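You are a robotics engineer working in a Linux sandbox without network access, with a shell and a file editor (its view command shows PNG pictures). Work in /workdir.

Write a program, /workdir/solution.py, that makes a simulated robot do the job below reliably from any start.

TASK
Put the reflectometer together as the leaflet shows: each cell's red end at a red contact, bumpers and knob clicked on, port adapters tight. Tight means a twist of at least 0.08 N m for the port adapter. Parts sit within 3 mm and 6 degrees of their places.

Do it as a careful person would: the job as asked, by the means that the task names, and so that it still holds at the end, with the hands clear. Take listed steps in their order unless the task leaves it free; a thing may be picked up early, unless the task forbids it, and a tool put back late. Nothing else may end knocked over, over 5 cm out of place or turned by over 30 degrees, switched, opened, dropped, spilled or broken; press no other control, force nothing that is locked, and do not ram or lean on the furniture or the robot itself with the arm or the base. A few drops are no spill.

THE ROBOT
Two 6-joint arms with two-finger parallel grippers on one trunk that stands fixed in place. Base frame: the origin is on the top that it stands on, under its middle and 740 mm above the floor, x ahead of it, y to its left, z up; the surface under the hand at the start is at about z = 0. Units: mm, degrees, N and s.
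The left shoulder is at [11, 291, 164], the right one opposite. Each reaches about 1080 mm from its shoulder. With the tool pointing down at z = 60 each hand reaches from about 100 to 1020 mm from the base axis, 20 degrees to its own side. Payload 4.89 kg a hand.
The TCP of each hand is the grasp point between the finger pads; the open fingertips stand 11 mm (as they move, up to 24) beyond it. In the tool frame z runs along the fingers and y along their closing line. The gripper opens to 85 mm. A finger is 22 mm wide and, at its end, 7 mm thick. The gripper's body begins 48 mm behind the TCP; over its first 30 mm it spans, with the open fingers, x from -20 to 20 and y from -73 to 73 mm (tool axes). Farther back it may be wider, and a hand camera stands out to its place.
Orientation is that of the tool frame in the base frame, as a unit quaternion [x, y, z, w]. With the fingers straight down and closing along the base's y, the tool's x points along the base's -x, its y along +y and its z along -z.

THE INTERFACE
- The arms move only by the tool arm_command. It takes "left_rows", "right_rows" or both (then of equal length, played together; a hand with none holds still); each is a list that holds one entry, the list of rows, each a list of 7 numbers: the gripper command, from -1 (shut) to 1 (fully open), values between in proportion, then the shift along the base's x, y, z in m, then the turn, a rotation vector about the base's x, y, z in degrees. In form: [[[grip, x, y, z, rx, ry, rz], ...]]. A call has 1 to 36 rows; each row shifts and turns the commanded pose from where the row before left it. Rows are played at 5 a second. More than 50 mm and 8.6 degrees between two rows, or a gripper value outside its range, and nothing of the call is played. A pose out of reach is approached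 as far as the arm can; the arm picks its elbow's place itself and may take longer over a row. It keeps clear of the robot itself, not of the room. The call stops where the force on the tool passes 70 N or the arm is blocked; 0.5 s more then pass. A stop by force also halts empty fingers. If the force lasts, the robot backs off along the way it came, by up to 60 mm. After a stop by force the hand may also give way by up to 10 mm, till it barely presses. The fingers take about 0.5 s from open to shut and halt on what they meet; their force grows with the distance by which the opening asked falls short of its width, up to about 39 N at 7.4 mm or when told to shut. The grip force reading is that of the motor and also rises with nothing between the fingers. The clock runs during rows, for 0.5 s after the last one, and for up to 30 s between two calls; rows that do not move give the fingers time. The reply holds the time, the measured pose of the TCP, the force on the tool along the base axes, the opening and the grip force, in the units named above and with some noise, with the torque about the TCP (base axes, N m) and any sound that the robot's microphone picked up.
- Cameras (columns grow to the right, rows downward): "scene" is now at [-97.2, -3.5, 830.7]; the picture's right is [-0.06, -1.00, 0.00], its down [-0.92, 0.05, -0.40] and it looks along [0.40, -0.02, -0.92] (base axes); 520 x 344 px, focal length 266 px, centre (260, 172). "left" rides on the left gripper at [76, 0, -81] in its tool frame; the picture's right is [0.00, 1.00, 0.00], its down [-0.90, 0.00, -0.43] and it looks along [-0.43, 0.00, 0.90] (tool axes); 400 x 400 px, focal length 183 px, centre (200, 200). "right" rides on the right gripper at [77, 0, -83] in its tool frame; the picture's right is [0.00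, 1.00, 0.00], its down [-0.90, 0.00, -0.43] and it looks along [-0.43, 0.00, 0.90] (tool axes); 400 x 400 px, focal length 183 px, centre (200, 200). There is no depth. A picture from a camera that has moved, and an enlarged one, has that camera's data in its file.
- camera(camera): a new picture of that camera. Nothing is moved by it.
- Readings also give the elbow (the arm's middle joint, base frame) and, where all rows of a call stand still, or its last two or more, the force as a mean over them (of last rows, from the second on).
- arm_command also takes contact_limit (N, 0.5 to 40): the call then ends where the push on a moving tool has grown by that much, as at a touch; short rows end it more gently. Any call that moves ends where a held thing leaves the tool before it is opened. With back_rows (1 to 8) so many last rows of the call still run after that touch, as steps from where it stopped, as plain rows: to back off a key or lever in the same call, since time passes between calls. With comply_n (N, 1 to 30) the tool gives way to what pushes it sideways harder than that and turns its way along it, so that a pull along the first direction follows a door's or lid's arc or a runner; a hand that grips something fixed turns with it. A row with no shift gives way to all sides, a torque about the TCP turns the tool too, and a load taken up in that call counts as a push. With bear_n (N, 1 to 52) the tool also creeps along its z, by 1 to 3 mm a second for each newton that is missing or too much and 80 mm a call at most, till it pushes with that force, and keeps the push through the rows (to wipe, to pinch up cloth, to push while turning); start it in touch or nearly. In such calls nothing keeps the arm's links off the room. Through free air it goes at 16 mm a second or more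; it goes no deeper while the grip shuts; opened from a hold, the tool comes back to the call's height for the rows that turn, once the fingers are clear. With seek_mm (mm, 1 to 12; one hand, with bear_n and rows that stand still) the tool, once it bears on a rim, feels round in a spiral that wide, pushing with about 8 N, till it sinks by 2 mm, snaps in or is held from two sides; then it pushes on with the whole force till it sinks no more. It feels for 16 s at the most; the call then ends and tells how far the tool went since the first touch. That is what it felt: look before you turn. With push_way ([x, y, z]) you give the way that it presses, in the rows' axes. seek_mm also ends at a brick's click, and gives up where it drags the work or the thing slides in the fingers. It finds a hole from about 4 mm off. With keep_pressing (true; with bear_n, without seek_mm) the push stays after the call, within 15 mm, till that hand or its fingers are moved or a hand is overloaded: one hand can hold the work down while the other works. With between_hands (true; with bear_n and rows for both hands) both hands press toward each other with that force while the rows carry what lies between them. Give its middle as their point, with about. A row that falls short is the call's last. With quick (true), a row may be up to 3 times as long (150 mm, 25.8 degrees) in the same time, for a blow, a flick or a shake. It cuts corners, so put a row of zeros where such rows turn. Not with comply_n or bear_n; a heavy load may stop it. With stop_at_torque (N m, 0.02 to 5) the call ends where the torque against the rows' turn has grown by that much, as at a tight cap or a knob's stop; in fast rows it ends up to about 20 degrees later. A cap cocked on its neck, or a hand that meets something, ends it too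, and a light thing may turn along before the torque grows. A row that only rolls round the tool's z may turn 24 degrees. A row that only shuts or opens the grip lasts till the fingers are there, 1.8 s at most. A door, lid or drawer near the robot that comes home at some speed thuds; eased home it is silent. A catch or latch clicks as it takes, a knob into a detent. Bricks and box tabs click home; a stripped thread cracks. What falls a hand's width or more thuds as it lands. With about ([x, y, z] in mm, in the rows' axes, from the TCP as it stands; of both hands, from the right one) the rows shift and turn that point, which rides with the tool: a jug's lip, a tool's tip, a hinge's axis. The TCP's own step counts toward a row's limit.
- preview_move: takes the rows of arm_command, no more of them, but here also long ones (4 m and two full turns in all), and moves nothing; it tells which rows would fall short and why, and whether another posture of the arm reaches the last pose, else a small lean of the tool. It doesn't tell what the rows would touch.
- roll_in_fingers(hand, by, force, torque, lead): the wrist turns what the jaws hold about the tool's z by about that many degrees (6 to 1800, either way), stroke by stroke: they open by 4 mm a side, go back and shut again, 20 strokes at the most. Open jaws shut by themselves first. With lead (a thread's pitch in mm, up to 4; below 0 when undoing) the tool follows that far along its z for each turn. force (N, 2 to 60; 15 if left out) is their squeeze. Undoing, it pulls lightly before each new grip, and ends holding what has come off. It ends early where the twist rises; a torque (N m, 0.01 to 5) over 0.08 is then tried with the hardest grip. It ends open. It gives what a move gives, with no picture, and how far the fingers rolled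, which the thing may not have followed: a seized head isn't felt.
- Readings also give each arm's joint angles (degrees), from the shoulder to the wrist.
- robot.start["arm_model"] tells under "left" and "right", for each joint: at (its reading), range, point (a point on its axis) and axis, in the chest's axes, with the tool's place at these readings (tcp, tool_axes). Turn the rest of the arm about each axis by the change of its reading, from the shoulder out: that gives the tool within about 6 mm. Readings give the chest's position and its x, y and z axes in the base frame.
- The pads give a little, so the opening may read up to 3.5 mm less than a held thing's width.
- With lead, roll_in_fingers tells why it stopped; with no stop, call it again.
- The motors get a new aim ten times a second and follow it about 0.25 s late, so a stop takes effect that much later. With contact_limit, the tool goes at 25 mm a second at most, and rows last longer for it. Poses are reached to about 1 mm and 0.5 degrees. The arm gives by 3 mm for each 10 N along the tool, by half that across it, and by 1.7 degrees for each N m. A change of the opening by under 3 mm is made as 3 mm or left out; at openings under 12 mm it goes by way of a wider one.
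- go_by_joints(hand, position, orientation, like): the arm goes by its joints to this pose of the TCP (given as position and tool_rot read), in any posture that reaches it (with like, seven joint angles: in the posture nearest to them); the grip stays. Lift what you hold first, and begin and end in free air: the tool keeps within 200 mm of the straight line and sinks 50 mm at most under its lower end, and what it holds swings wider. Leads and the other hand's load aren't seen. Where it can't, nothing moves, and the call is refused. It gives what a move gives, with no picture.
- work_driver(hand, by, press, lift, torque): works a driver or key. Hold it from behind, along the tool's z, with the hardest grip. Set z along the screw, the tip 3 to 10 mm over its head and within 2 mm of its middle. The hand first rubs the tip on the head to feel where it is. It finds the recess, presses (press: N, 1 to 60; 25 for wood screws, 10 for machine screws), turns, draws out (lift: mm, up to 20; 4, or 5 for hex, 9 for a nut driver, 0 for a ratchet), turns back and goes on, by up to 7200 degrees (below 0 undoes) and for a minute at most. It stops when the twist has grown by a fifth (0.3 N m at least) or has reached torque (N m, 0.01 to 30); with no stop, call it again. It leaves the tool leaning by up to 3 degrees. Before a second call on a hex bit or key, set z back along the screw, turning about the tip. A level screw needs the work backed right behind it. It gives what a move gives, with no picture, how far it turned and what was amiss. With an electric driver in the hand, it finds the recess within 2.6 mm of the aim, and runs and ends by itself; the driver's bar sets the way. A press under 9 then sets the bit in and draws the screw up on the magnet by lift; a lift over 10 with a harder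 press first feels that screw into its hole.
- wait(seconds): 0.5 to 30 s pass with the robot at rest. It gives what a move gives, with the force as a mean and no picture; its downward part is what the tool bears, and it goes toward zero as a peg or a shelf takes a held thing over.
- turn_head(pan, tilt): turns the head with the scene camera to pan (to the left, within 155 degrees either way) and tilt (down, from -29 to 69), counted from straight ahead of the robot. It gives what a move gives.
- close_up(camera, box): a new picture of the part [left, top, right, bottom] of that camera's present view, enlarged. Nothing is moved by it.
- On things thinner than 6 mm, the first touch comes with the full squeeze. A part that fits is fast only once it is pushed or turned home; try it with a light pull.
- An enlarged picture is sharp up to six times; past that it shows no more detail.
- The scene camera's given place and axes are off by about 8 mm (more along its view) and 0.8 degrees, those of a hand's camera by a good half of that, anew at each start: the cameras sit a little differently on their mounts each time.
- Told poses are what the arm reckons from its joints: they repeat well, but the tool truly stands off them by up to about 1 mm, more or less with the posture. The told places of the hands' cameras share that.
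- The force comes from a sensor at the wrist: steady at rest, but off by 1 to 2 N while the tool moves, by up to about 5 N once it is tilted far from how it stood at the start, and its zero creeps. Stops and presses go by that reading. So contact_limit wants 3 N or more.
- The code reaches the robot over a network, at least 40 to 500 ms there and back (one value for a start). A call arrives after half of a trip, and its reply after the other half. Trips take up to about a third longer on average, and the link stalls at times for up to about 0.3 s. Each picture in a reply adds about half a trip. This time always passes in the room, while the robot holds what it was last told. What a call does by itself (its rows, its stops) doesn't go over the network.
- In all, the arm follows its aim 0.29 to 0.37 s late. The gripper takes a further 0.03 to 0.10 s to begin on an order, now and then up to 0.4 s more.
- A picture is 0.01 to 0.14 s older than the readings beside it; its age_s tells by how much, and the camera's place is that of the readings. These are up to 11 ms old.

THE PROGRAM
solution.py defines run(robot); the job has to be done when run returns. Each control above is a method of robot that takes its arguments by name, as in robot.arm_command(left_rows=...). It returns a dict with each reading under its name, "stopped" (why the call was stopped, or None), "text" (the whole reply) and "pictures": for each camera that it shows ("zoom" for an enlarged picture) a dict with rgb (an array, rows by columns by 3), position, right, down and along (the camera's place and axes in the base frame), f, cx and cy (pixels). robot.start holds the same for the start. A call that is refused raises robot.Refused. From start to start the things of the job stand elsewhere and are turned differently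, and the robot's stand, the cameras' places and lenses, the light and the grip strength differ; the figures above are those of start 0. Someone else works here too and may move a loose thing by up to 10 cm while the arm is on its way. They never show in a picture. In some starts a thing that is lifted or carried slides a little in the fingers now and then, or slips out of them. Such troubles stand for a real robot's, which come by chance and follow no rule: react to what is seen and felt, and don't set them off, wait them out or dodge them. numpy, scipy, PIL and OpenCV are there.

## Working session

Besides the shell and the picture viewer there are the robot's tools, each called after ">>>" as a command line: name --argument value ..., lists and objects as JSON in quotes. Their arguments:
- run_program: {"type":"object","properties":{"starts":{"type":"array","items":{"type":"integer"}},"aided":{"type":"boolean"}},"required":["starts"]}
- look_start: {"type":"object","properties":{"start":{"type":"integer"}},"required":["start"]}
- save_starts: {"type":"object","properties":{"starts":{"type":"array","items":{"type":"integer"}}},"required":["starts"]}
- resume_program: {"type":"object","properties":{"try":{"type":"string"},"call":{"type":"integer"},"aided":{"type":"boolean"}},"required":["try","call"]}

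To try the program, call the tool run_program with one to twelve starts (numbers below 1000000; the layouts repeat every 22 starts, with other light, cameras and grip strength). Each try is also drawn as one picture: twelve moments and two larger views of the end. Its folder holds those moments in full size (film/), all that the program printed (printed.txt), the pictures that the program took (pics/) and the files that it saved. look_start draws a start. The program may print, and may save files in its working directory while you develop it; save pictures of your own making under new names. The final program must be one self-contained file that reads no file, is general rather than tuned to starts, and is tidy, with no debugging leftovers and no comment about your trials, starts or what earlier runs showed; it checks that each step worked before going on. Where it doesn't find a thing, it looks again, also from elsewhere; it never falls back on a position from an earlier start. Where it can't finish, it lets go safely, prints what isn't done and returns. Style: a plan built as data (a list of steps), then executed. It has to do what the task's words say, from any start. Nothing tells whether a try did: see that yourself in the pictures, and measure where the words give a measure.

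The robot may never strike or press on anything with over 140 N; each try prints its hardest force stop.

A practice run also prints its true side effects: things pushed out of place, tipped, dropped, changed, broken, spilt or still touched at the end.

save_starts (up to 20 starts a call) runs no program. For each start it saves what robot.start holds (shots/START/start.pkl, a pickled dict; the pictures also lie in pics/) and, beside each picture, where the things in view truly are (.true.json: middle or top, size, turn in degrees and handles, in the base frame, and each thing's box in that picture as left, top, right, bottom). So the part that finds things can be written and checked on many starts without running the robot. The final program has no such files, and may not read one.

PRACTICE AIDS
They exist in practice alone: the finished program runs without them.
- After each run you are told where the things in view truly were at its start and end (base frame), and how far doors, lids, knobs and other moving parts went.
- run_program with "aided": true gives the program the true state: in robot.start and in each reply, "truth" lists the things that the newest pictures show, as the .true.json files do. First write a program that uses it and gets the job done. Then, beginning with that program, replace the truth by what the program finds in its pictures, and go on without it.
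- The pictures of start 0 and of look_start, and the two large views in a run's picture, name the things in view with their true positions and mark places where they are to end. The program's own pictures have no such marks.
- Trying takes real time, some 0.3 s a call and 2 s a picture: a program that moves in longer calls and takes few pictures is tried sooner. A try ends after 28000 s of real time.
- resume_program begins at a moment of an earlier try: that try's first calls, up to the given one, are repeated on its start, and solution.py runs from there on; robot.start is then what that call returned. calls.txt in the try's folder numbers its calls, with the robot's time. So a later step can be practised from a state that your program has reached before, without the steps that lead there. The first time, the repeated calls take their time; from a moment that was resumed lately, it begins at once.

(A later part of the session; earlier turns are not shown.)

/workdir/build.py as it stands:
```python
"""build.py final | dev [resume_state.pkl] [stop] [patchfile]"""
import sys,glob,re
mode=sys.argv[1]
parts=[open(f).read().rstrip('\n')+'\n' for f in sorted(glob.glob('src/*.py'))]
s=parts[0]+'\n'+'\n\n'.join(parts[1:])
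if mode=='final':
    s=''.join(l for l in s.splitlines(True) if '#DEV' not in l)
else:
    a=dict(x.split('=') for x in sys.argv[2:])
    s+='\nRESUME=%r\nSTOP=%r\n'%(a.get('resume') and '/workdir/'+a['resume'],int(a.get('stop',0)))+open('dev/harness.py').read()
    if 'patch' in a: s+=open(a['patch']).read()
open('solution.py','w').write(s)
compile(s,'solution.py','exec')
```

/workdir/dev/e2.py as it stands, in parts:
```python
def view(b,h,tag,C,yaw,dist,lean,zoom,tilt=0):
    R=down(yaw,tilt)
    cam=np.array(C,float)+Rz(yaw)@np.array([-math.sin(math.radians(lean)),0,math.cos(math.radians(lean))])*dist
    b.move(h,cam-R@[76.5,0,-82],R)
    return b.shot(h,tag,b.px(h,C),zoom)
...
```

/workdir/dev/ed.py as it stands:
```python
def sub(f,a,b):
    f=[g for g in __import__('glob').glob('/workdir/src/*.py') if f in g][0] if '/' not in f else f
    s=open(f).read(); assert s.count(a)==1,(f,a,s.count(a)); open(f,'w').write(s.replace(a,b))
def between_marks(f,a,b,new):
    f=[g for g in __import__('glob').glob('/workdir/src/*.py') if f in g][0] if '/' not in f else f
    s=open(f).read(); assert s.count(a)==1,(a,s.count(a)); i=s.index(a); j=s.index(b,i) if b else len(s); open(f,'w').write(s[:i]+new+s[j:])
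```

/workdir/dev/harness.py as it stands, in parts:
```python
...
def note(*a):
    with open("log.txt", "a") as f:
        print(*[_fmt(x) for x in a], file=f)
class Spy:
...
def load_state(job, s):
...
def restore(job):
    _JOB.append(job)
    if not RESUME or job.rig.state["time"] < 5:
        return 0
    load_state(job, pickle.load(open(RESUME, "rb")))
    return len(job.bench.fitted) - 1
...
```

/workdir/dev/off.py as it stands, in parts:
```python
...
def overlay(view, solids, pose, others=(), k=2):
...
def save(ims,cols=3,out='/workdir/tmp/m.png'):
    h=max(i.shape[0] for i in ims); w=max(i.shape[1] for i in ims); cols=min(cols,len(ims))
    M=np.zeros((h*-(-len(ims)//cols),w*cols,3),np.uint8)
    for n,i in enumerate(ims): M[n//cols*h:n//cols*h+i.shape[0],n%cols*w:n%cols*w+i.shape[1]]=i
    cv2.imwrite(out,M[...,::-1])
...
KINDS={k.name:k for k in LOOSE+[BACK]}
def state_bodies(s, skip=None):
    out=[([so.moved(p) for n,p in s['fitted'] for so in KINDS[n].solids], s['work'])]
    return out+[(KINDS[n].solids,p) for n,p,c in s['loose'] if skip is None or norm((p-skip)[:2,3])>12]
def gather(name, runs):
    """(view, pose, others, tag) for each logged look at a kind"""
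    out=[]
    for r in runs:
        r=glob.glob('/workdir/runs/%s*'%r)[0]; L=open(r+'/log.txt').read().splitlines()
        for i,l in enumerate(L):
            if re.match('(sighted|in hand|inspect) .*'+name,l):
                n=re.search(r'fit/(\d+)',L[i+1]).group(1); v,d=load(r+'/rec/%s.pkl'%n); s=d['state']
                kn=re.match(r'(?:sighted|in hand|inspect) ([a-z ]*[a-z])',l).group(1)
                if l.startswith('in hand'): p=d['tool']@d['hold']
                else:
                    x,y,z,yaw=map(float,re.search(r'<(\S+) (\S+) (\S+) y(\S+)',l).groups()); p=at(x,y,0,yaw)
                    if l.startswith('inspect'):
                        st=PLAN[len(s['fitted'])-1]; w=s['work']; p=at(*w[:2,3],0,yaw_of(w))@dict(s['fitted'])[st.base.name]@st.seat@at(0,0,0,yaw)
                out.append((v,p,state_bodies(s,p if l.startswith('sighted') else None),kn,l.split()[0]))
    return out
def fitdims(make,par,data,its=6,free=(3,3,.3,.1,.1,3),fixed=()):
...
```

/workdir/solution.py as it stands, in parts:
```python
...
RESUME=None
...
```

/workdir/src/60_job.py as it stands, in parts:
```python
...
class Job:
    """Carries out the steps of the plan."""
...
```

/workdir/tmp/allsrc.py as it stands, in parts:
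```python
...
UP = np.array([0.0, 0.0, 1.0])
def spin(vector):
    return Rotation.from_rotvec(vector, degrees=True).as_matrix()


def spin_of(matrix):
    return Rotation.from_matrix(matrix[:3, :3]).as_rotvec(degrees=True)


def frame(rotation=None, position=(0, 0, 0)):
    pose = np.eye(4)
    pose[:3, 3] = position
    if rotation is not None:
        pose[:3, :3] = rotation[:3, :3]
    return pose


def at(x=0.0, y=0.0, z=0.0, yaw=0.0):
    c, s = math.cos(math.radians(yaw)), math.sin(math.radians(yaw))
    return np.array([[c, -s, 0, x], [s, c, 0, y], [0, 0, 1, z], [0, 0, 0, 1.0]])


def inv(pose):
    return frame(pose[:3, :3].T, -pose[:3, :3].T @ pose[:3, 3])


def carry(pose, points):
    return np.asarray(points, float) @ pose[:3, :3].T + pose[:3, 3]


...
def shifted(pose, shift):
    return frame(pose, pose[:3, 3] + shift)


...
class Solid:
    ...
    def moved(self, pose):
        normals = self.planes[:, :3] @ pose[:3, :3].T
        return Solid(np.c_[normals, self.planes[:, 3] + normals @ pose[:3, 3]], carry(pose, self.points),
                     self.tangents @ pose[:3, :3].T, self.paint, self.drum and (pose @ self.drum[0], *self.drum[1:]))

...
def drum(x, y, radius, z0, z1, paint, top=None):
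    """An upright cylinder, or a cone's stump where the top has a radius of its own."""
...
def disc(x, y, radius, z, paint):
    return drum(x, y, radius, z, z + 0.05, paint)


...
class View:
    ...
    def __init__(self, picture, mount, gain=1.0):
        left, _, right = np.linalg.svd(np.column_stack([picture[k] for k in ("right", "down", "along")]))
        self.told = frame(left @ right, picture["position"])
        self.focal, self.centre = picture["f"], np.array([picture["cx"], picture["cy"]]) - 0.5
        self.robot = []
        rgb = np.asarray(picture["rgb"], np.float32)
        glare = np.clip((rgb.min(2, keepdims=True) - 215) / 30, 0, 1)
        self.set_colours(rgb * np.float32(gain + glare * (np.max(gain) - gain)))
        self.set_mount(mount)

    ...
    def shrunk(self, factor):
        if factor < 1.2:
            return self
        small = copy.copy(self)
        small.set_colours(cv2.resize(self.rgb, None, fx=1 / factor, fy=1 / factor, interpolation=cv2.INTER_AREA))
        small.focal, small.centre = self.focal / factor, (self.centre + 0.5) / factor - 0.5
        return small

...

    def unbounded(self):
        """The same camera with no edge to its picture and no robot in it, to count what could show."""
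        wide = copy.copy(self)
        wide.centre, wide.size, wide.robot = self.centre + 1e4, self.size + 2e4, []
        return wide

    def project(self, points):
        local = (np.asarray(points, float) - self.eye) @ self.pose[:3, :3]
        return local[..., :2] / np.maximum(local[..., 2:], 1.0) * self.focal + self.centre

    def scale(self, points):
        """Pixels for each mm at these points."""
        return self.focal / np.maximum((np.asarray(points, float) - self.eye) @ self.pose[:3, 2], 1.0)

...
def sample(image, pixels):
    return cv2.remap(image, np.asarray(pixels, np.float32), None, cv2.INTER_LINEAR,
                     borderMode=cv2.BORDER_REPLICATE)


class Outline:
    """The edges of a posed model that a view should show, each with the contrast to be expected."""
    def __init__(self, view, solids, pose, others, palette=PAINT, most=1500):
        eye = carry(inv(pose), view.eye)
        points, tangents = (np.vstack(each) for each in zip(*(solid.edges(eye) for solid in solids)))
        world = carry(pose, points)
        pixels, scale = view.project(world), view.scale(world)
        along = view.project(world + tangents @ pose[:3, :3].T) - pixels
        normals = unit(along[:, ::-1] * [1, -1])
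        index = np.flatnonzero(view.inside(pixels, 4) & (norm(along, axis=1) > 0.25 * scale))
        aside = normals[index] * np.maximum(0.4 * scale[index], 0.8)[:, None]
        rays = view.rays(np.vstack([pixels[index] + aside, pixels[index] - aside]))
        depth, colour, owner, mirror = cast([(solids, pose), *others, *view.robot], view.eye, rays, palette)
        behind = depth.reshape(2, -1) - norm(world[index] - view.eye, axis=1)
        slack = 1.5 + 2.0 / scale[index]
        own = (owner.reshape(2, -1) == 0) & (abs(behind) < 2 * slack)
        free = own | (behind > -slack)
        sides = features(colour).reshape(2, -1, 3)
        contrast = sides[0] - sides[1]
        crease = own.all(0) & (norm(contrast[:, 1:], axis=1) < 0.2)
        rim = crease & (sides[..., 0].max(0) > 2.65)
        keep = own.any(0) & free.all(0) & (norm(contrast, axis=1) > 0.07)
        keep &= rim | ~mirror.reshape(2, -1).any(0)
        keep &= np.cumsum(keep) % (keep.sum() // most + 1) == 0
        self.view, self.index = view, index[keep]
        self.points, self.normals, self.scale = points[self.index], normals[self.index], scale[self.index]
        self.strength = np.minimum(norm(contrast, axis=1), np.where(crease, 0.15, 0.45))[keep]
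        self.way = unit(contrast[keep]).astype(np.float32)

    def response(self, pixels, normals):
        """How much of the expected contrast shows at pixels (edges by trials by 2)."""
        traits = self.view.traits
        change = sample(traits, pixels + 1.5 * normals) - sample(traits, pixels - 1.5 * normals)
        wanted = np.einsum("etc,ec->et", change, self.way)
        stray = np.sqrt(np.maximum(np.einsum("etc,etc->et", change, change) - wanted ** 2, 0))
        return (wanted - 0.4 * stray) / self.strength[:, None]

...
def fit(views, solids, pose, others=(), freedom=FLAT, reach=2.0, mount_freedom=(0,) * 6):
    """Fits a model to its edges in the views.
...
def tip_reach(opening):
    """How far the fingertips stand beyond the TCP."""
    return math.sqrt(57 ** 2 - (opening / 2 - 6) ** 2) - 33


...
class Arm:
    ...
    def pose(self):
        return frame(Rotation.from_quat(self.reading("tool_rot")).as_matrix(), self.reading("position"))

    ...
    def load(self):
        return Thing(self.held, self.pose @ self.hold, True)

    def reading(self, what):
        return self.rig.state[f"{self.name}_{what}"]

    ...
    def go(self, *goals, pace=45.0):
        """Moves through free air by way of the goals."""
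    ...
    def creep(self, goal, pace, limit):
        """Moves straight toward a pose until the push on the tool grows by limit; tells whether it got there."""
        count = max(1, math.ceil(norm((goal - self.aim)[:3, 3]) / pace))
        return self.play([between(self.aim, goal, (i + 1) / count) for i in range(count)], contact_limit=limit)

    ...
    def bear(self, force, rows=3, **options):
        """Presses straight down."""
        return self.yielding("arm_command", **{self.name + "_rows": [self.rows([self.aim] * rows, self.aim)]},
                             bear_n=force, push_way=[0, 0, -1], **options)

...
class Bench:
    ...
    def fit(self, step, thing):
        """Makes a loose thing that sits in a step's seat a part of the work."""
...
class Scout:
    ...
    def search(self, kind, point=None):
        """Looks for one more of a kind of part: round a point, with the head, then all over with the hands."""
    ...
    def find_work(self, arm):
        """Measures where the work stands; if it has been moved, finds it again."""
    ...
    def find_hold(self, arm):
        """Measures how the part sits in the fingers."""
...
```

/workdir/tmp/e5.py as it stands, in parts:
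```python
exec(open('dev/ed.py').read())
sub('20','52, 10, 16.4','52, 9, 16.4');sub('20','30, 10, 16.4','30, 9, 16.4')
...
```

View /workdir/tmp/m.png

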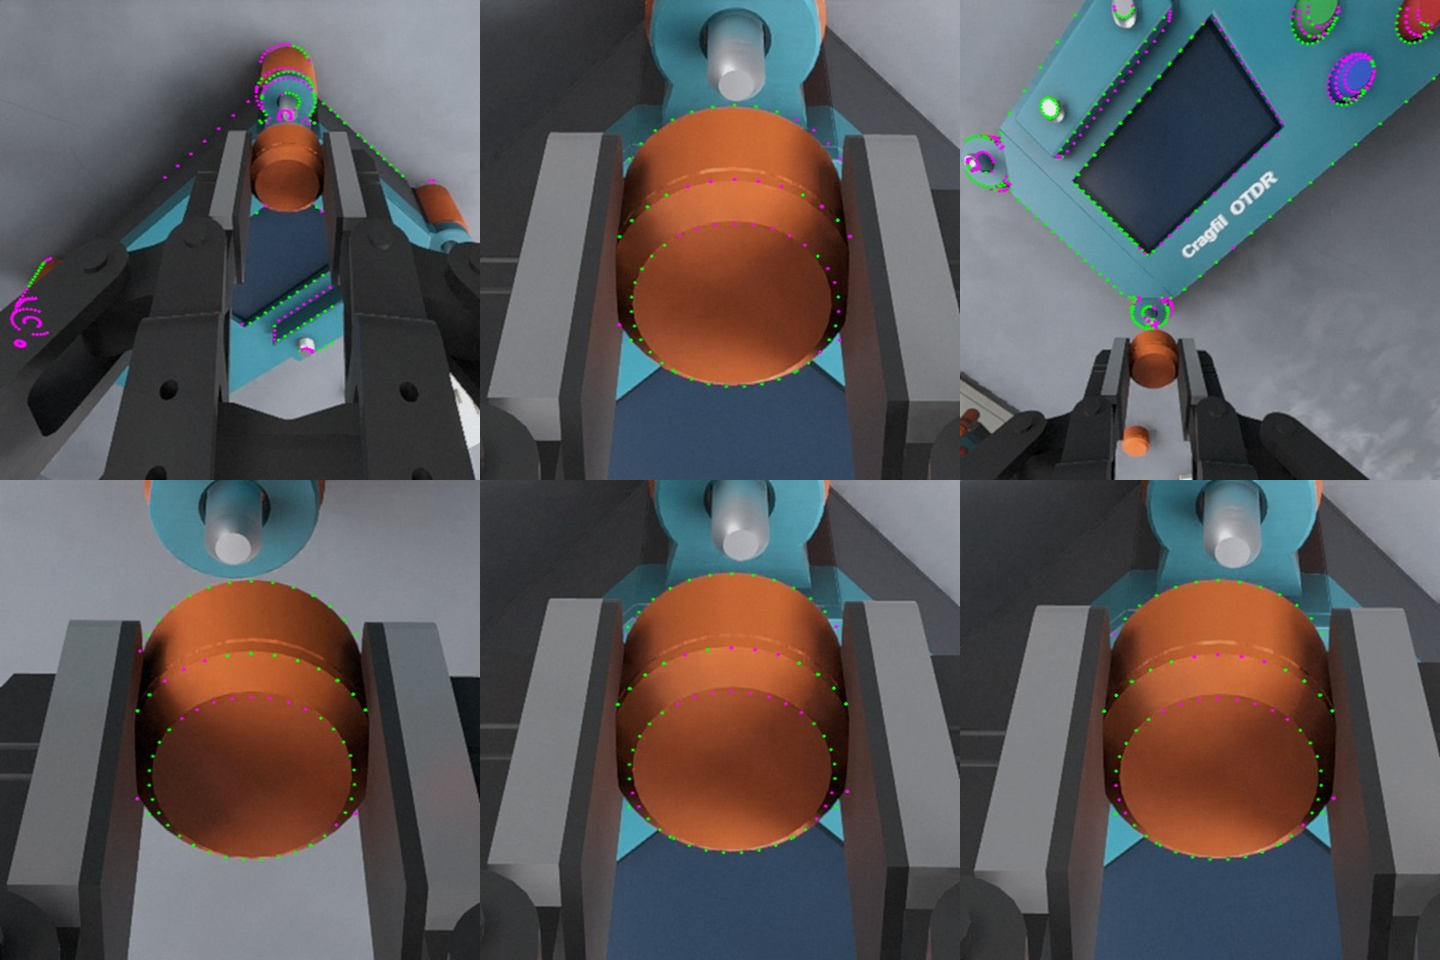

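```bash
cd /workdir && python3 - <<'E'
exec(open('dev/ed.py').read())
sub('dev/harness.py','''    load_state(job, pickle.load(open(RESUME, "rb")))''','''    s = pickle.load(open(RESUME, "rb"))
    load_state(job, s.get("state", s))
    if "state" in s:
        for a in job.rig.arms:
            a.aim = a.pose
            if a.held: a.width = min((g.width for g in a.held.grips), key=lambda w: abs(w - a.reading("opening")))''')
E
cat > tmp/p1.py <<'E'

def run(robot):
    robot = Spy(robot)
    job = Job(robot); restore(job)
    arm = job.rig.arms[0]
    start = arm.pose
    for off in [(0,0),(-1,1),(2,2),(3,-2),(-1,-2)]:
        arm.go(shifted(start, [*off, 25]))
        job.scout.find_work(arm)
        arm.creep(shifted(start, [*off, -12]), 1.5, 4)
        r = arm.bear(8, 2, seek_mm=4)
        note(r["text"][:400].replace("\n"," | "))
        arm.go(shifted(arm.pose, [0,0,25]))
    job.scout.find_work(arm); job.scout.find_hold(arm)
E
python3 build.py dev resume=runs/018_start31/rec/0438.pkl patch=tmp/p1.py; sed -n 436,446p runs/018_start31/calls.txt | cut -c1-200
```

```text
436 862.0 s arm_command
437 862.1 s close_up
438 862.8 s close_up
439 864.3 s arm_command
440 866.3 s arm_command
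441 868.6 s arm_command
442 870.8 s arm_command
443 872.0 s arm_command
444 873.8 s arm_command
445 873.8 s close_up
446 874.5 s close_up
```

>>> resume_program --try "018_start31" --call 443

```text
start 31: the program ran to its end; ended at 940 s after 29 calls; force stops 0; side effects: meter bumper is still touched; picture: runs/019_start31/film.png
truly, at the start (base frame, mm): back shell middle [244.0, -89.0, 22.0], turned -176.0 degrees; banded cell middle [243.0, -271.0, 15.0], turned -83.0 degrees; banded cell middle [350.0, -303.0, 9.0], turned 116.0 degrees; banded cell middle [248.0, -444.0, 9.0], turned -95.0 degrees; laser module middle [337.0, -379.0, 9.0], turned 12.0 degrees; detector module middle [334.0, -460.0, 9.0], turned -113.0 degrees; keypad board middle [483.0, 226.0, 26.0], turned -30.0 degrees; display module middle [505.0, -420.0, 6.0], turned -100.0 degrees; green key cap middle [323.0, -248.0, 10.0], turned -18.0 degrees; yellow key cap middle [488.0, -512.0, 10.0], turned 28.0 degrees; front shell middle [233.0, 236.0, 14.0], turned 129.0 degrees; jog knob middle [397.0, -431.0, 7.0], turned -144.0 degrees; port adapter middle [473.0, -231.0, 10.0], turned -4.0 degrees; port adapter middle [469.0, -291.0, 10.0], turned 30.0 degrees; corner bumper middle [442.0, 77.0, 8.0], turned -40.0 degrees; corner bumper middle [342.0, 46.0, 8.0], turned 28.0 degrees
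truly, at the end (base frame, mm): back shell middle [245.0, -88.0, 22.0], turned -176.0 degrees; display module middle [276.0, -82.0, 31.0], turned 5.0 degrees; front shell middle [245.0, -88.0, 41.0], turned -176.0 degrees; jog knob middle [397.0, -431.0, 7.0], turned -144.0 degrees; port adapter middle [473.0, -231.0, 10.0], turned -4.0 degrees; corner bumper middle [442.0, 77.0, 8.0], turned -40.0 degrees; corner bumper middle [151.0, -151.0, 41.0], turned -118.0 degrees; corner bumper middle [412.0, -189.0, 8.0], turned -88.0 degrees; corner bumper middle [339.0, -25.0, 68.0], turned -29.0 degrees; leaflet middle [603.0, -103.0, 133.0], turned -89.0 degrees; board rest middle [444.0, 220.0, 8.0], turned -118.0 degrees; cell rest middle [247.0, -308.0, 8.0], turned -83.0 degrees
```

```bash
cd /workdir && W=420 ./lg 019_start31
```

```text
    #3 t874/846 r 4  [337.4 -24.1 95.2] F [-0.4 0.1 -0.3] Tz -0.03 o 22.40 37.50  
work <244.20 -88.43 -0.09 y-175.27 t0.03> 0.42 301
    #5 t879/855 r 25 lim4 [337.7 -23.4 70.3] F [0.2 -0.1 0.4] Tz 0.00 o 22.40 37.90 row 19  TOUCH 
    #6 t884/867 r 2 {'bear_n': 8 'seek_mm': 4} [338.9 -24.7 60.6] F [-0.3 0.2 0.4] Tz -0.02 o 23.60 37.40 row 2  it sank and bears again or is held from two sides {'the right tool went since the first touch': [1.0 -1.3 -9.4]}
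time: 883.5 | left_position: [-298.9 693.3 301.7] | left_tool_rot: [0.985 -0.175 0.001 -0.001] | left_wrist_force: [-0.9 0.6 0.4] | left_mean force: [-0.83 0.47 0.32] | left_wrist_torque: [-0.09 -0.11 -0.03] | left_opening: 0.0 | left_finger_force: 30.7 | left_joint angles: [-160.1 -8.0 0.0 104.0 95.9 89.9 -0.2] | left_elbow: [117.8 406.1 584.8] | right_position: [338.9 -24.7 60.6] | right_tool_rot
    #7 t885/870 r 4  [338.9 -24.6 85.4] F [-0.2 0.3 -0.7] Tz -0.03 o 23.60 37.70  
    #8 t886/872 r 4  [336.7 -22.2 95.6] F [-0.5 -0.3 -0.4] Tz -0.03 o 23.60 38.00  
work <244.27 -88.18 -0.07 y-175.29 t0.03> 0.44 293
    #10 t891/880 r 25 lim4 [336.8 -22.0 70.3] F [-0.6 0.1 0.7] Tz -0.01 o 23.60 37.80 row 19  TOUCH 
    #11 t898/897 r 2 {'bear_n': 8 'seek_mm': 4} [338.9 -24.9 60.7] F [-0.3 0.1 1.4] Tz -0.02 o 23.60 38.20 row 2  it sank and bears again or is held from two sides {'the right tool went since the first touch': [1.9 -2.8 -9.5]}
time: 897.5 | left_position: [-299.0 693.3 301.7] | left_tool_rot: [0.985 -0.175 0.001 -0.001] | left_wrist_force: [-0.9 0.5 0.2] | left_mean force: [-0.84 0.49 0.27] | left_wrist_torque: [-0.08 -0.12 -0.02] | left_opening: 0.0 | left_finger_force: 30.4 | left_joint angles: [-160.1 -8.0 0.0 104.0 95.9 89.9 -0.2] | left_elbow: [117.8 406.1 584.8] | right_position: [338.9 -24.9 60.7] | right_tool_rot
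    #12 t899/899 r 4  [338.6 -24.6 85.2] F [-0.6 0.0 -0.4] Tz -0.04 o 23.60 37.50  
    #13 t900/901 r 4  [339.8 -21.4 95.5] F [-0.3 0.2 -0.6] Tz -0.03 o 23.60 37.30  
work <243.99 -88.23 -0.08 y-175.37 t0.02> 0.39 250
    #15 t906/909 r 25 lim4 [339.9 -21.5 70.2] F [-0.2 0.2 0.6] Tz -0.01 o 23.60 37.60 row 19  TOUCH 
    #16 t912/928 r 2 {'bear_n': 8 'seek_mm': 4} [338.6 -25.0 60.4] F [0.0 0.2 0.9] Tz -0.02 o 23.60 37.70 row 2  it sank and bears again or is held from two sides {'the right tool went since the first touch': [-1.3 -3.6 -9.5]}
time: 912.4 | left_position: [-298.9 693.3 301.7] | left_tool_rot: [0.985 -0.175 0.001 -0.001] | left_wrist_force: [-1.0 0.5 0.0] | left_mean force: [-0.88 0.45 0.26] | left_wrist_torque: [-0.08 -0.12 -0.02] | left_opening: 0.0 | left_finger_force: 30.6 | left_joint angles: [-160.1 -8.0 0.0 104.0 95.9 89.9 -0.2] | left_elbow: [117.8 406.1 584.8] | right_position: [338.6 -25.0 60.4] | right_tool_rot
    #17 t914/931 r 4  [339.1 -24.9 85.6] F [-0.3 0.3 -0.5] Tz -0.03 o 23.60 38.00  
    #18 t915/933 r 4  [340.7 -25.7 96.1] F [-0.3 -0.2 -0.4] Tz -0.02 o 23.60 37.70  
work <244.35 -88.25 -0.09 y-175.25 t0.02> 0.44 300
    #20 t920/940 r 25 lim4 [341.1 -25.3 70.2] F [-0.4 0.0 0.7] Tz -0.01 o 23.60 37.60 row 19  TOUCH 
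    #21 t925/952 r 2 {'bear_n': 8 'seek_mm': 4} [339.3 -25.2 60.6] F [-0.6 0.0 1.3] Tz -0.02 o 23.60 38.00 row 2  it sank and bears again or is held from two sides {'the right tool went since the first touch': [-1.8 0.1 -9.4]}
time: 924.9 | left_position: [-298.9 693.3 301.7] | left_tool_rot: [0.985 -0.175 0.001 -0.001] | left_wrist_force: [-0.9 0.3 0.2] | left_mean force: [-0.89 0.43 0.26] | left_wrist_torque: [-0.06 -0.11 -0.02] | left_opening: 0.0 | left_finger_force: 30.5 | left_joint angles: [-160.1 -8.0 0.0 104.0 95.9 89.9 -0.2] | left_elbow: [117.8 406.1 584.8] | right_position: [339.3 -25.2 60.6] | right_tool_rot
    #22 t926/955 r 4  [339.5 -25.0 85.4] F [0.0 0.1 -0.7] Tz -0.04 o 23.60 37.60  
    #23 t928/956 r 4  [337.3 -26.2 95.2] F [0.0 0.4 -0.6] Tz -0.02 o 23.60 38.50  
work <244.28 -88.25 -0.14 y-175.35 t0.03> 0.44 318
    #25 t933/963 r 25 lim4 [337.0 -25.1 70.2] F [-0.6 0.5 0.6] Tz -0.01 o 23.60 38.30 row 19  TOUCH 
    #26 t938/978 r 2 {'bear_n': 8 'seek_mm': 4} [339.8 -25.1 60.8] F [0.1 0.0 0.8] Tz -0.02 o 23.60 37.60 row 2  it sank and bears again or is held from two sides {'the right tool went since the first touch': [2.8 0.1 -9.5]}
time: 938.0 | left_position: [-299.0 693.3 301.7] | left_tool_rot: [0.985 -0.175 0.001 -0.001] | left_wrist_force: [-0.8 0.5 0.3] | left_mean force: [-0.92 0.44 0.28] | left_wrist_torque: [-0.09 -0.09 -0.02] | left_opening: 0.0 | left_finger_force: 31.0 | left_joint angles: [-160.1 -8.0 0.0 104.0 95.9 89.9 -0.2] | left_elbow: [117.8 406.1 584.8] | right_position: [339.8 -25.1 60.8] | right_tool_rot
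    #27 t940/980 r 4  [339.9 -24.8 86.0] F [-0.1 0.3 -0.4] Tz -0.03 o 23.60 37.60  
work <244.50 -88.44 -0.03 y-175.33 t0.01> 0.40 216
in hand corner bumper 0.72 88 [-0.46 -0.11 -0.52] [0.00 0.00 0.00]
```

```bash
cd /workdir && ./pix '018_start[0-36]' 'in hand (green key|jog)' 4 0.9 2
```

```text
018s0:0375 018s0:0720 018s1:0294 018s1:0300 018s26:0265 018s26:0520 018s29:0293 018s29:0301 018s31:0316 018s31:0701 018s6:0334 018s6:0341
```

View /workdir/tmp/m.png

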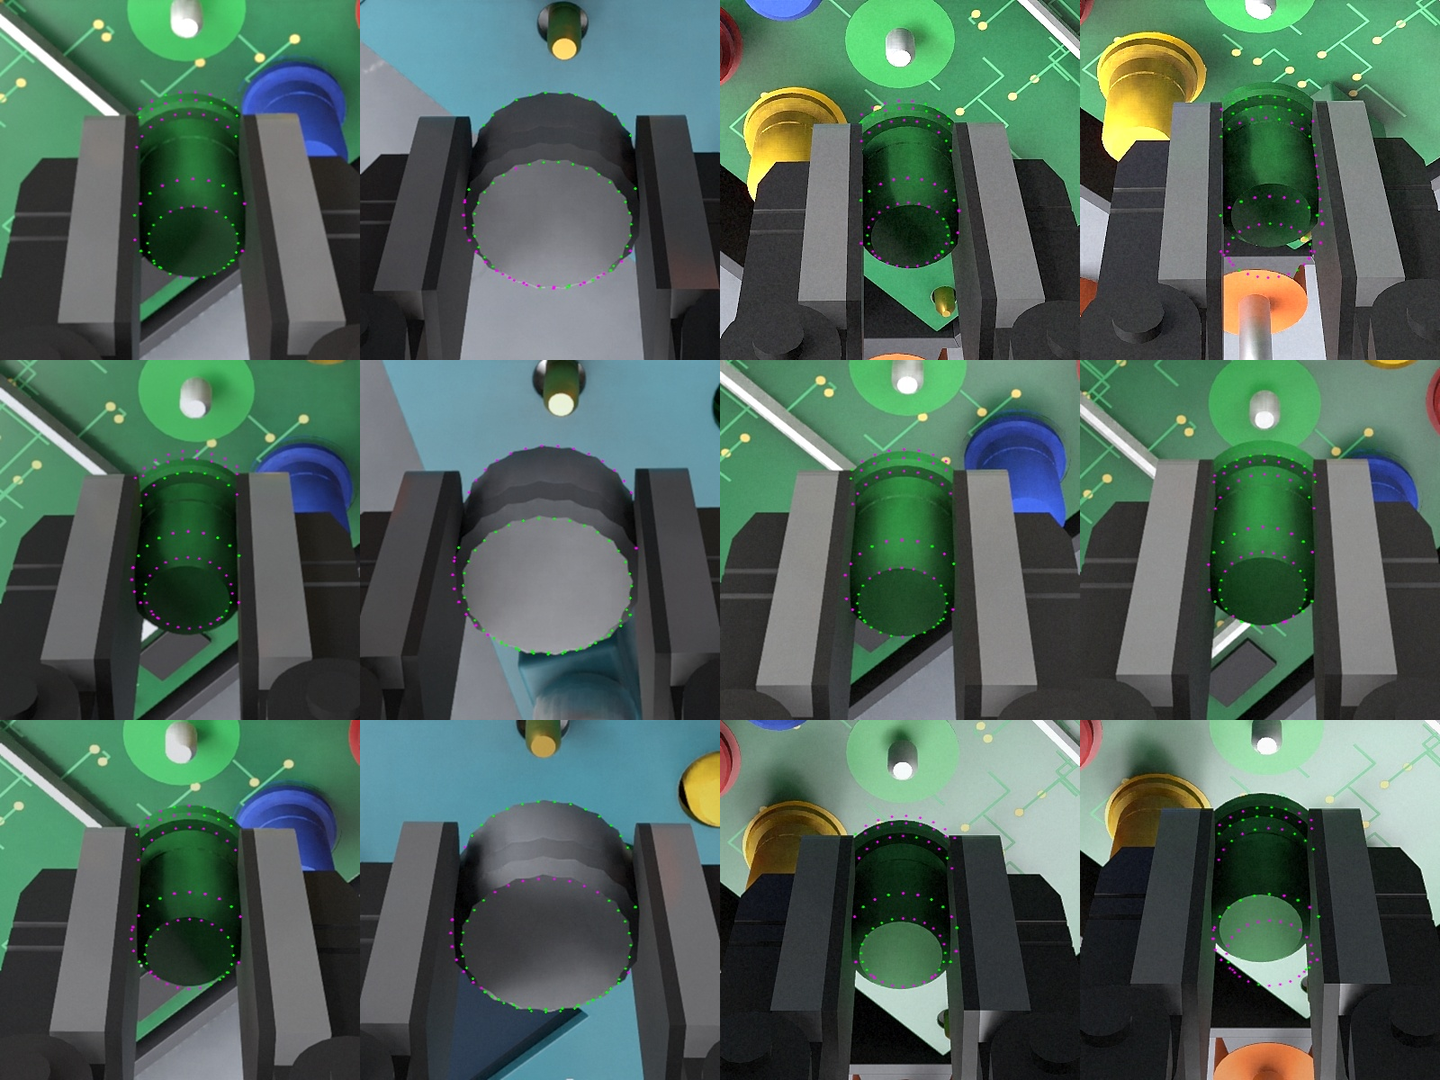

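```bash
cd /workdir && cat > tmp/p1.py <<'E'

def run(robot):
    robot = Spy(robot)
    job = Job(robot); restore(job)
    arm = job.rig.arms[0]
    start = arm.pose
    for k in range(2):
        r = arm.bear(8, 2, seek_mm=5)
        note(r["text"][-300:].replace("\n"," | "))
    r = arm.bear(4, 2, seek_mm=5)
    arm.go(shifted(arm.pose, [0,0,35]))
    for off in [(-3,3),(5,-5),(-25,-20)]:
        arm.go(shifted(start, [*off, 25]))
        arm.creep(shifted(start, [*off, -12]), 1.5, 4)
        r = arm.bear(5, 2, seek_mm=6)
        note(r["text"][-300:].replace("\n"," | "))
        arm.go(shifted(arm.pose, [0,0,25]))
    job.scout.find_work(arm); job.scout.find_hold(arm)
E
python3 build.py dev resume=runs/018_start31/rec/0438.pkl patch=tmp/p1.py
```

```text
(no output)
```

>>> resume_program --try "018_start31" --call 443

```text
start 31: the program ran to its end; ended at 951 s after 20 calls; force stops 0; side effects: meter bumper is still touched; picture: runs/020_start31/film.png
truly, at the start (base frame, mm): back shell middle [244.0, -89.0, 22.0], turned -176.0 degrees; banded cell middle [243.0, -271.0, 15.0], turned -83.0 degrees; banded cell middle [350.0, -303.0, 9.0], turned 116.0 degrees; banded cell middle [248.0, -444.0, 9.0], turned -95.0 degrees; laser module middle [337.0, -379.0, 9.0], turned 12.0 degrees; detector module middle [334.0, -460.0, 9.0], turned -113.0 degrees; keypad board middle [483.0, 226.0, 26.0], turned -30.0 degrees; display module middle [505.0, -420.0, 6.0], turned -100.0 degrees; green key cap middle [323.0, -248.0, 10.0], turned -18.0 degrees; yellow key cap middle [488.0, -512.0, 10.0], turned 28.0 degrees; front shell middle [233.0, 236.0, 14.0], turned 129.0 degrees; jog knob middle [397.0, -431.0, 7.0], turned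 -144.0 degrees; port adapter middle [473.0, -231.0, 10.0], turned -4.0 degrees; port adapter middle [469.0, -291.0, 10.0], turned 30.0 degrees; corner bumper middle [442.0, 77.0, 8.0], turned -40.0 degrees; corner bumper middle [342.0, 46.0, 8.0], turned 28.0 degrees
truly, at the end (base frame, mm): back shell middle [244.0, -90.0, 22.0], turned -176.0 degrees; display module middle [276.0, -84.0, 31.0], turned 4.0 degrees; front shell middle [244.0, -89.0, 41.0], turned -176.0 degrees; jog knob middle [397.0, -431.0, 7.0], turned -144.0 degrees; corner bumper middle [442.0, 77.0, 8.0], turned -40.0 degrees; corner bumper middle [150.0, -152.0, 41.0], turned -119.0 degrees; corner bumper middle [412.0, -189.0, 8.0], turned -88.0 degrees; corner bumper middle [317.0, -46.0, 74.0], turned -28.0 degrees; leaflet middle [603.0, -103.0, 133.0], turned -89.0 degrees; cell rest middle [247.0, -308.0, 8.0], turned -83.0 degrees; board rest middle [444.0, 220.0, 8.0], turned -118.0 degrees
```

```bash
cd /workdir && W=330 ./lg 020_start31 | grep -v '^[^ ]*.*chest'
```

```text
    #3 t877/17 r 2 {'bear_n': 8 'seek_mm': 5} [338.6 -24.8 60.7] F [-0.4 0.1 0.3] Tz -0.02 o 23.60 37.00 row 2  it sank and bears again or is held from two sides {'the right tool went since the first touch': [1.0 -1.1 -9.4]}
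    #4 t882/33 r 2 {'bear_n': 8 'seek_mm': 5} [339.3 -27.7 60.7] F [-0.4 0.2 1.2] Tz -0.03 o 23.60 37.80 row 2  it sank and bears again or is held from two sides {'the right tool went since the first touch': [0.6 -3.1 0.3]}
    #5 t887/46 r 2 {'bear_n': 4 'seek_mm': 5} [338.6 -27.8 60.8] F [-0.6 0.3 0.9] Tz -0.02 o 23.60 38.20 row 2  it sank and bears again or is held from two sides {'the right tool went since the first touch': [-0.7 -0.4 0.1]}
    #6 t888/49 r 5  [338.6 -28.0 95.7] F [-0.6 0.0 -0.5] Tz -0.03 o 23.60 37.80  
    #7 t890/51 r 3  [334.7 -20.5 95.7] F [0.0 -0.1 0.0] Tz -0.02 o 23.60 38.00  
    #8 t894/57 r 25 lim4 [335.5 -20.4 70.2] F [-0.4 -0.2 0.3] Tz -0.01 o 23.60 38.00 row 19  TOUCH 
    #9 t911/104 r 2 {'bear_n': 5 'seek_mm': 6} [330.1 -16.0 67.2] F [1.2 1.6 4.2] Tz 0.02 o 23.60 37.70  {'the right tool went since the first touch': [-5.5 4.4 -3.0]}
    #10 t913/108 r 5  [328.9 -16.4 91.8] F [-0.3 0.2 -0.5] Tz -0.04 o 23.60 37.80  
    #11 t914/109 r 4  [341.7 -29.1 94.9] F [-0.3 0.6 -0.1] Tz -0.02 o 23.60 37.10  
    #12 t919/115 r 25 lim4 [342.1 -28.8 70.2] F [-0.1 0.2 0.5] Tz -0.01 o 23.60 37.00 row 19  TOUCH 
    #13 t924/129 r 2 {'bear_n': 5 'seek_mm': 6} [340.2 -27.6 60.6] F [-0.8 -0.1 0.6] Tz -0.01 o 23.60 37.30 row 2  it sank and bears again or is held from two sides {'the right tool went since the first touch': [-2.1 1.1 -9.5]}
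    #14 t925/131 r 4  [340.2 -27.4 85.4] F [-0.5 0.1 0.0] Tz -0.03 o 23.60 37.90  
    #15 t927/133 r 5  [312.8 -43.5 96.1] F [-0.1 0.0 -0.8] Tz -0.03 o 23.60 37.60  
    #16 t932/139 r 25 lim4 [313.0 -43.5 66.4] F [-0.1 -0.2 0.5] Tz 0.00 o 23.60 37.60 row 22  TOUCH 
    #17 t949/185 r 2 {'bear_n': 5 'seek_mm': 6} [319.0 -44.4 66.0] F [-1.2 4.5 5.5] Tz -0.04 o 23.60 37.50  {'the right tool went since the first touch': [6.1 -1.1 -0.2]}
    #18 t950/187 r 5  [318.3 -45.8 91.7] F [-0.1 0.1 -0.7] Tz -0.03 o 23.60 37.60  
work <244.00 -89.30 0.16 y-175.93 t0.11> 0.59 489
in hand corner bumper 0.71 90 [-0.57 -0.29 -0.74] [0.00 0.00 0.00]
```

```bash
cd /workdir && python3 - <<'E'
exec(open('dev/ed.py').read())
sub('30','''        self.robot = []
        rgb =''','''        self.robot, self.well_lit = [], True
        rgb =''')
sub('30','''    def unbounded(self):''','''    def badly_lit(self):
        """The same view for a thing in the hand's shade, whose edges may show with any contrast."""
        dim = copy.copy(self)
        dim.well_lit = False
        return dim

    def unbounded(self):''')
sub('30','''        self.strength = np.minimum(norm(contrast, axis=1), np.where(crease, 0.15, 0.45))[keep]
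''','''        self.strength = np.minimum(norm(contrast, axis=1), np.where(~crease & view.well_lit, 0.45, 0.15))[keep]
''')
sub('30','''        traits = self.view.traits
        change = sample(traits, pixels + 1.5 * normals) - sample(traits, pixels - 1.5 * normals)
''','''        def change_along(ways):
            return sample(self.view.traits, pixels + 1.5 * ways) - sample(self.view.traits, pixels - 1.5 * ways)

        change = change_along(normals)
        if not self.view.well_lit:
            sideways = change_along(normals[..., ::-1] * [1, -1])
            return (norm(change, axis=2) - norm(sideways, axis=2)) / self.strength[:, None]
''')
E
cat > tmp/ih.py <<'E'
exec(open('/workdir/dev/off.py').read())
def first_looks(pattern, runs):
    out=[]
    for r in sorted(sum((glob.glob('/workdir/runs/%s*'%x) for x in runs),[])):
        L=open(r+'/log.txt').read().splitlines(); fresh=False
        for i,l in enumerate(L):
            if l.startswith('again'): fresh=True
            if l.startswith('in hand') and fresh:
                fresh=False
                if re.search(pattern,l):
                    n=re.search(r'fit/(\d+)',L[i+1]).group(1); v,d=load(r+'/rec/%s.pkl'%n)
                    out.append((r.split('/')[-1].replace('_start','s')+':'+n,v,d,l))
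    return out
E
cat > tmp/t7.py <<'E'
exec(open('/workdir/tmp/ih.py').read())
ims=[]
for tag,v,d,l in first_looks(sys.argv[1],['017','018']):
    kind=KINDS[d['held']]; width=min((g.width for g in kind.grips),key=lambda w:abs(w-d['opening']))
    pads=at(z=tip_reach(width)-6); solids=[s.moved(inv(pads)@d['hold']) for s in kind.solids]; pose=d['tool']@pads
    others=state_bodies(d['state'])
    u=v.shrunk(float(v.scale(pose[:3,3]))/3).badly_lit()
    tw=float(kind.period>0)
    b=fit([u],solids,pose,others,(0.6,1,0.8,.5*tw,2*tw,tw),1.5)
    o=Outline(u,solids,pose,others)
    sh=np.array([(x,0,z) for x in np.arange(-7,7.1,.5) for z in np.arange(-7,7.1,.5)])
    res=[]
    for p in range(-15,16,3):
        t=pose@frame(spin([0,p,0]),(0,(inv(pose)@b.pose)[1,3],0))
        r=o.response(u.project(carry(t,o.points)[:,None]+sh@pose[:3,:3].T),o.normals[:,None])
        m=np.clip(r,0,.7).mean(0)/.7
        res.append((m.max(),shifted(t,sh[m.argmax()]@pose[:3,:3].T)))
    res.sort(key=lambda e:-e[0])
    s=max((fit([u],solids,t,others,(2,1,2,.5,3,tw),1.5) for _,t in res[:3]),key=lambda e:e.support)
    print(tag,kind.name[:6],'old',l.split('[')[0].split()[-2],'| %.2f'%b.support,(inv(pose)@b.pose)[:3,3].round(1),'| %.2f'%s.support,(inv(pose)@s.pose)[:3,3].round(1),spin_of(inv(pose)@s.pose)[1].round(1))
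    ims.append(overlay(u,solids,(s if s.support>b.support+.15 else b).pose,others,2))
save(ims[:12],4)
E
python3 tmp/t7.py 'green|knob|red key'
```

```text
017s26:0221 red ke old 0.54 | 0.55 [-0.2 -0.6 -0.4] | 0.56 [ 2.3 -0.5 -3.3] 1.8
017s5:0179 red ke old 0.72 | 0.58 [-0.1 -0.3 -0.2] | 0.64 [ 3.  -0.2 -3.6] 1.7
017s5:0244 green  old 0.52 | 0.59 [-0.3 -0.3 -0.4] | 0.69 [ 1.6 -0.3 -2.3] 1.8
018s0:0213 red ke old 0.21 | 0.13 [0.1 0.2 0.1] | 0.57 [ 0.4  0.4 -3.5] 3.4
018s0:0288 red ke old 0.70 | 0.68 [-0.3 -0.4 -0.3] | 0.66 [ 1.1 -0.5 -1.2] 3.2
018s0:0375 green  old 0.48 | 0.48 [-0.3  0.5 -0.4] | 0.65 [ 2.5  0.3 -3.5] 1.6
018s0:0720 jog kn old 0.52 | 0.77 [-0.4  0.7 -0.4] | 0.78 [-1.5  0.7  0.8] -1.7
018s1:0233 red ke old 0.58 | 0.55 [-0.3  0.4 -0.4] | 0.65 [ 3.3  0.2 -4.5] 1.3
018s1:0294 green  old 0.37 | 0.59 [-0.1  0.  -0.1] | 0.68 [ 2.  -0.1 -2.2] 1.9
018s1:0365 green  old 0.30 | 0.52 [-0.   0.4  0. ] | 0.59 [ 0.9  0.4 -0.6] 2.2
018s1:0871 jog kn old 0.32 | 0.63 [-0.3  0.2 -0.2] | 0.69 [-2.   0.4  2.3] -1.2
018s1:0930 jog kn old 0.67 | 0.80 [-0.1 -0.  -0.1] | 0.86 [-0.5  0.1  0.5] -1.0
018s26:0193 red ke old 0.74 | 0.56 [-0.4 -0.3 -0.6] | 0.70 [ 2.3 -0.1 -3.7] 2.4
018s26:0265 green  old 0.20 | 0.55 [-0.6  0.3 -0.7] | 0.58 [-0.3  0.4 -0.5] 6.6
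018s26:0520 jog kn old 0.58 | 0.85 [-0.4  0.4 -0.5] | 0.88 [-1.4  0.4  0.9] -1.4
018s29:0203 red ke old 0.61 | 0.55 [0.1 0.2 0.1] | 0.63 [ 2.1  0.2 -1.5] 3.2
018s29:0293 green  old 0.41 | 0.55 [-0.1  0.  -0.1] | 0.61 [-1.9 -0.   1.6] -3.1
018s29:0368 green  old 0.38 | 0.45 [-0.2 -0.7 -0.1] | 0.52 [-0.5 -0.8  0.2] -0.6
018s29:0758 jog kn old 0.34 | 0.91 [-0.  -0.3 -0.1] | 0.92 [-0.1 -0.3  0.1] -1.4
018s31:0224 red ke old 0.58 | 0.57 [-0.5  0.4 -0.6] | 0.69 [ 2.4  0.5 -3.6] 1.5
018s31:0316 green  old 0.35 | 0.62 [0.1 0.5 0.1] | 0.63 [ 0.3  0.5 -0.5] -2.4
018s31:0701 jog kn old 0.73 | 0.87 [-0.1  0.6 -0.5] | 0.94 [-0.4  0.7 -0. ] -2.2
018s6:0251 red ke old 0.70 | 0.63 [-0.3 -0.1 -0.4] | 0.65 [ 1.3 -0.1 -2. ] 1.5
018s6:0334 green  old 0.40 | 0.63 [-0.6 -0.5 -0.8] | 0.67 [-1.3 -0.6  0. ] -2.5
018s6:0655 jog kn old 0.08 | 0.18 [0.1 0.2 0.2] | 0.91 [-0.6  0.  -4.9] -0.9
018s8:0202 red ke old 0.73 | 0.56 [ 0.2 -0.4  0.2] | 0.65 [ 3.  -0.4 -2.6] 1.7
018s8:0299 green  old 0.59 | 0.65 [-0.2  0.2 -0.2] | 0.70 [ 1.8  0.3 -2. ] 2.0
018s8:0635 jog kn old 0.53 | 0.89 [-0.1 -0.8 -0.3] | 0.93 [-0.2 -0.8 -0.1] -1.6
```

```bash
cd /workdir && cat > tmp/t8.py <<'E'
exec(open('/workdir/tmp/ih.py').read())
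ims=[]
for pat,idx in (('yellow',[2,5]),('red key',[6]),('adapter',[4]),('knob',[5]),('bumper',[9])):
  L=first_looks(pat,['018'])
  for i in idx:
    tag,v,d,l=L[i]; print(tag)
    kind=KINDS[d['held']]
    ims.append(overlay(v.badly_lit(),kind.solids,d['tool']@d['hold'],state_bodies(d['state']),1.25))
save(ims,3)
E
python3 tmp/t8.py
```

```text
018s26:0243
018s31:0294
018s6:0251
018s26:0450
018s31:0701
018s26:0336
```

View /workdir/tmp/m.png

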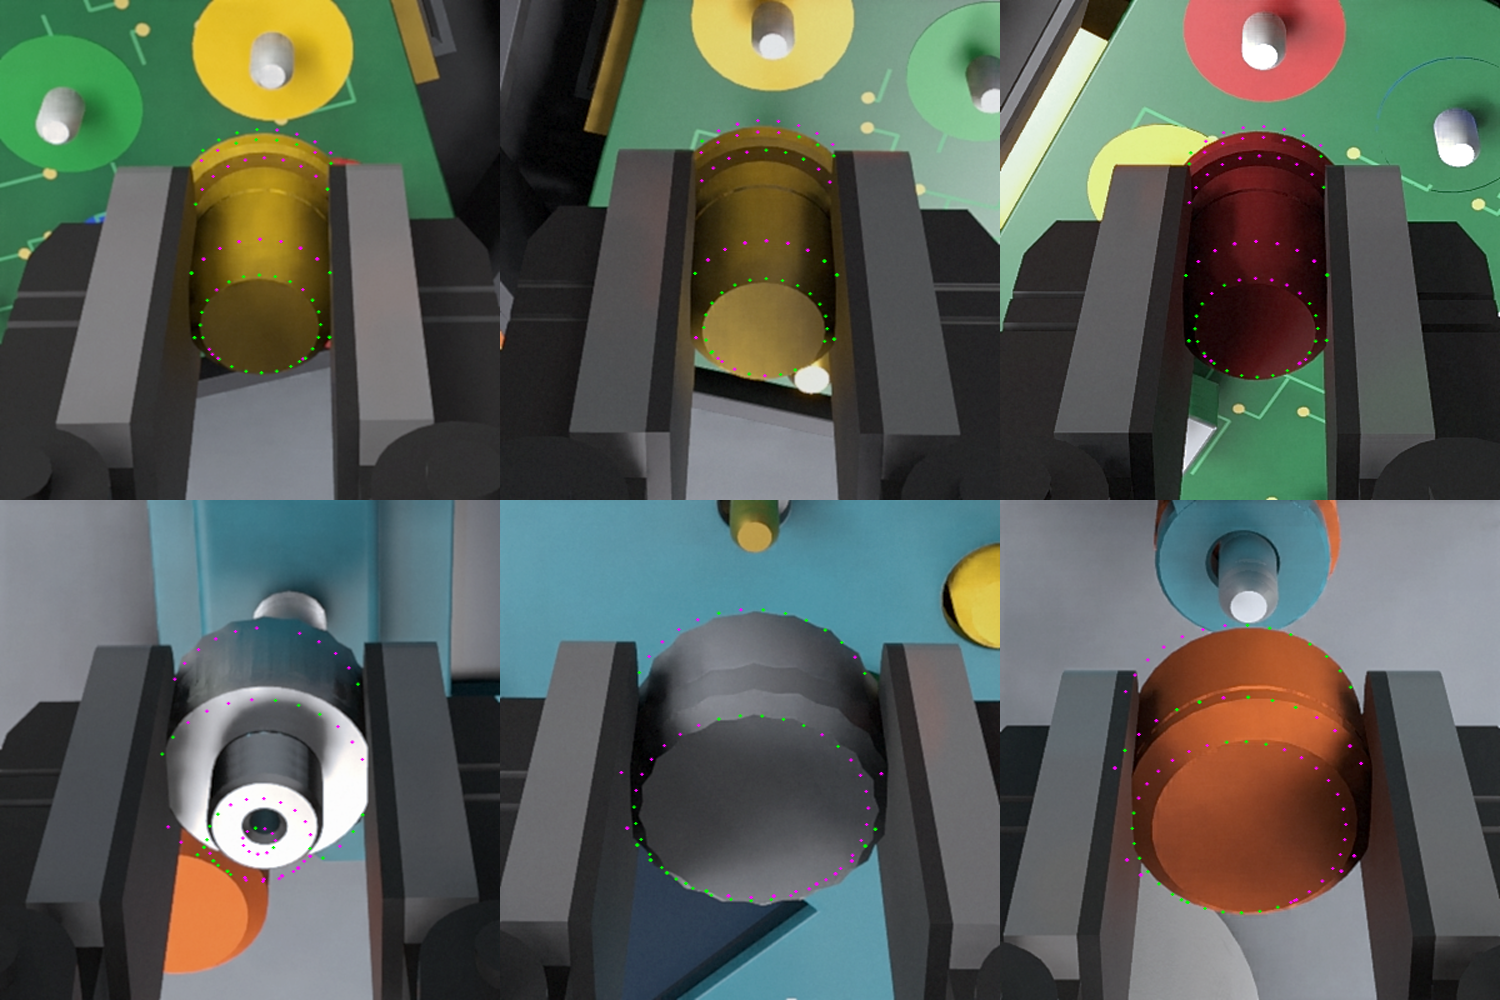

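```bash
cd /workdir && cat > tmp/t9.py <<'E'
exec(open('/workdir/tmp/ih.py').read())
def data_for(pat,mx=16):
    out=[]
    for tag,v,d,l in first_looks(pat,['018']):
        kind=KINDS[d['held']]; p=d['tool']@d['hold']; o=state_bodies(d['state'])
        u=v.shrunk(float(v.scale(p[:3,3]))/4).badly_lit()
        r=fit([u],kind.solids,p,o,(.6,.6,.4,0,0,0),1.5)
        if r.support>.45: out.append((u,shifted(r.pose,UP*(p-r.pose)[2,3]),o,kind.name,tag))
    return out[:mx]
def cap(p,kn):
    c=kn.split()[0]
    return [drum(0,0,p['rf'],0,p['hf'],c),drum(0,0,p['r'],p['hf'],p['hs'],c),drum(0,0,p['r'],p['hs'],p['H'],c,p['rt'])]
def bum(p,kn):
    c='orange' if 'bump' in kn else 'knob'
    return [drum(0,0,p['r'],0,p['hs'],c),drum(0,0,p['r'],p['hs'],p['H'],c,p['rt'])]
def ad(p,kn):
    return [drum(0,0,p['r'],0,p['h'],'steel'),drum(0,0,p['r2'],p['h'],p['h2'],'steel'),drum(0,0,p['r2'],p['h2'],p['H'],'steel',p['rt']),disc(0,0,p['rh'],p['H'],'finger')]
I=[]
par,ims=fitdims(cap,dict(rf=9,hf=1.7,r=7.1,hs=17,H=19,rt=5.4),data_for('yellow|blue|red key'));I+=ims[:2]
par,ims=fitdims(bum,dict(r=12,hs=12.5,H=15.8,rt=9.5),data_for('bumper'));I+=ims[:2]
par,ims=fitdims(bum,dict(r=11.8,hs=11.5,H=14.2,rt=10.5),data_for('knob'));I+=ims[:2]
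par,ims=fitdims(ad,dict(r=9.7,h=12.2,r2=5,h2=18.3,H=19.3,rt=4.4,rh=1.9),data_for('adapter'));I+=ims[:2]
save([cv2.resize(i,(360,360),interpolation=cv2.INTER_CUBIC) for i in I],4)
E
python3 tmp/t9.py
```

```text
support [0.74 0.62 0.7  0.69 0.74 0.78 0.78 0.68 0.72 0.76 0.67 0.78 0.78 0.73 1.   0.78] dz [-0.02 -0.02 -0.03  0.02  0.02  0.02  0.01  0.01  0.02 -0.02 -0.02 -0.01 -0.02  0.02 -0.02  0.02]
rf=9.16, hf=0.31?, r=7.20, hs=16.30?, H=18.82?, rt=5.26
support [0.9  0.88 0.95 0.72 0.91 0.92 0.9  0.89 0.76 0.68 0.92 0.76 0.93 0.86 0.89 0.83] dz [-0.01  0.02  0.    0.01 -0.    0.01 -0.01 -0.03  0.01  0.01  0.01 -0.   -0.01  0.03  0.01 -0.01]
r=11.67, hs=12.47, H=15.56, rt=9.38
support [0.84 0.69 0.81 0.9  0.93 0.91 0.96] dz [-0.01  0.01 -0.01 -0.   -0.01  0.03  0.01]
r=11.85, hs=12.60, H=14.24, rt=10.44
support [0.95 0.93 0.93 0.93 0.94 0.94 0.94 0.95 0.97 0.92 0.9  0.97 0.93 0.98] dz [-0.01 -0.01 -0.   -0.   -0.01 -0.02  0.01  0.02 -0.01  0.03  0.    0.02  0.    0.02]
r=9.42, h=12.19, r2=4.98, h2=18.42, H=19.14, rt=4.42, rh=1.92
```

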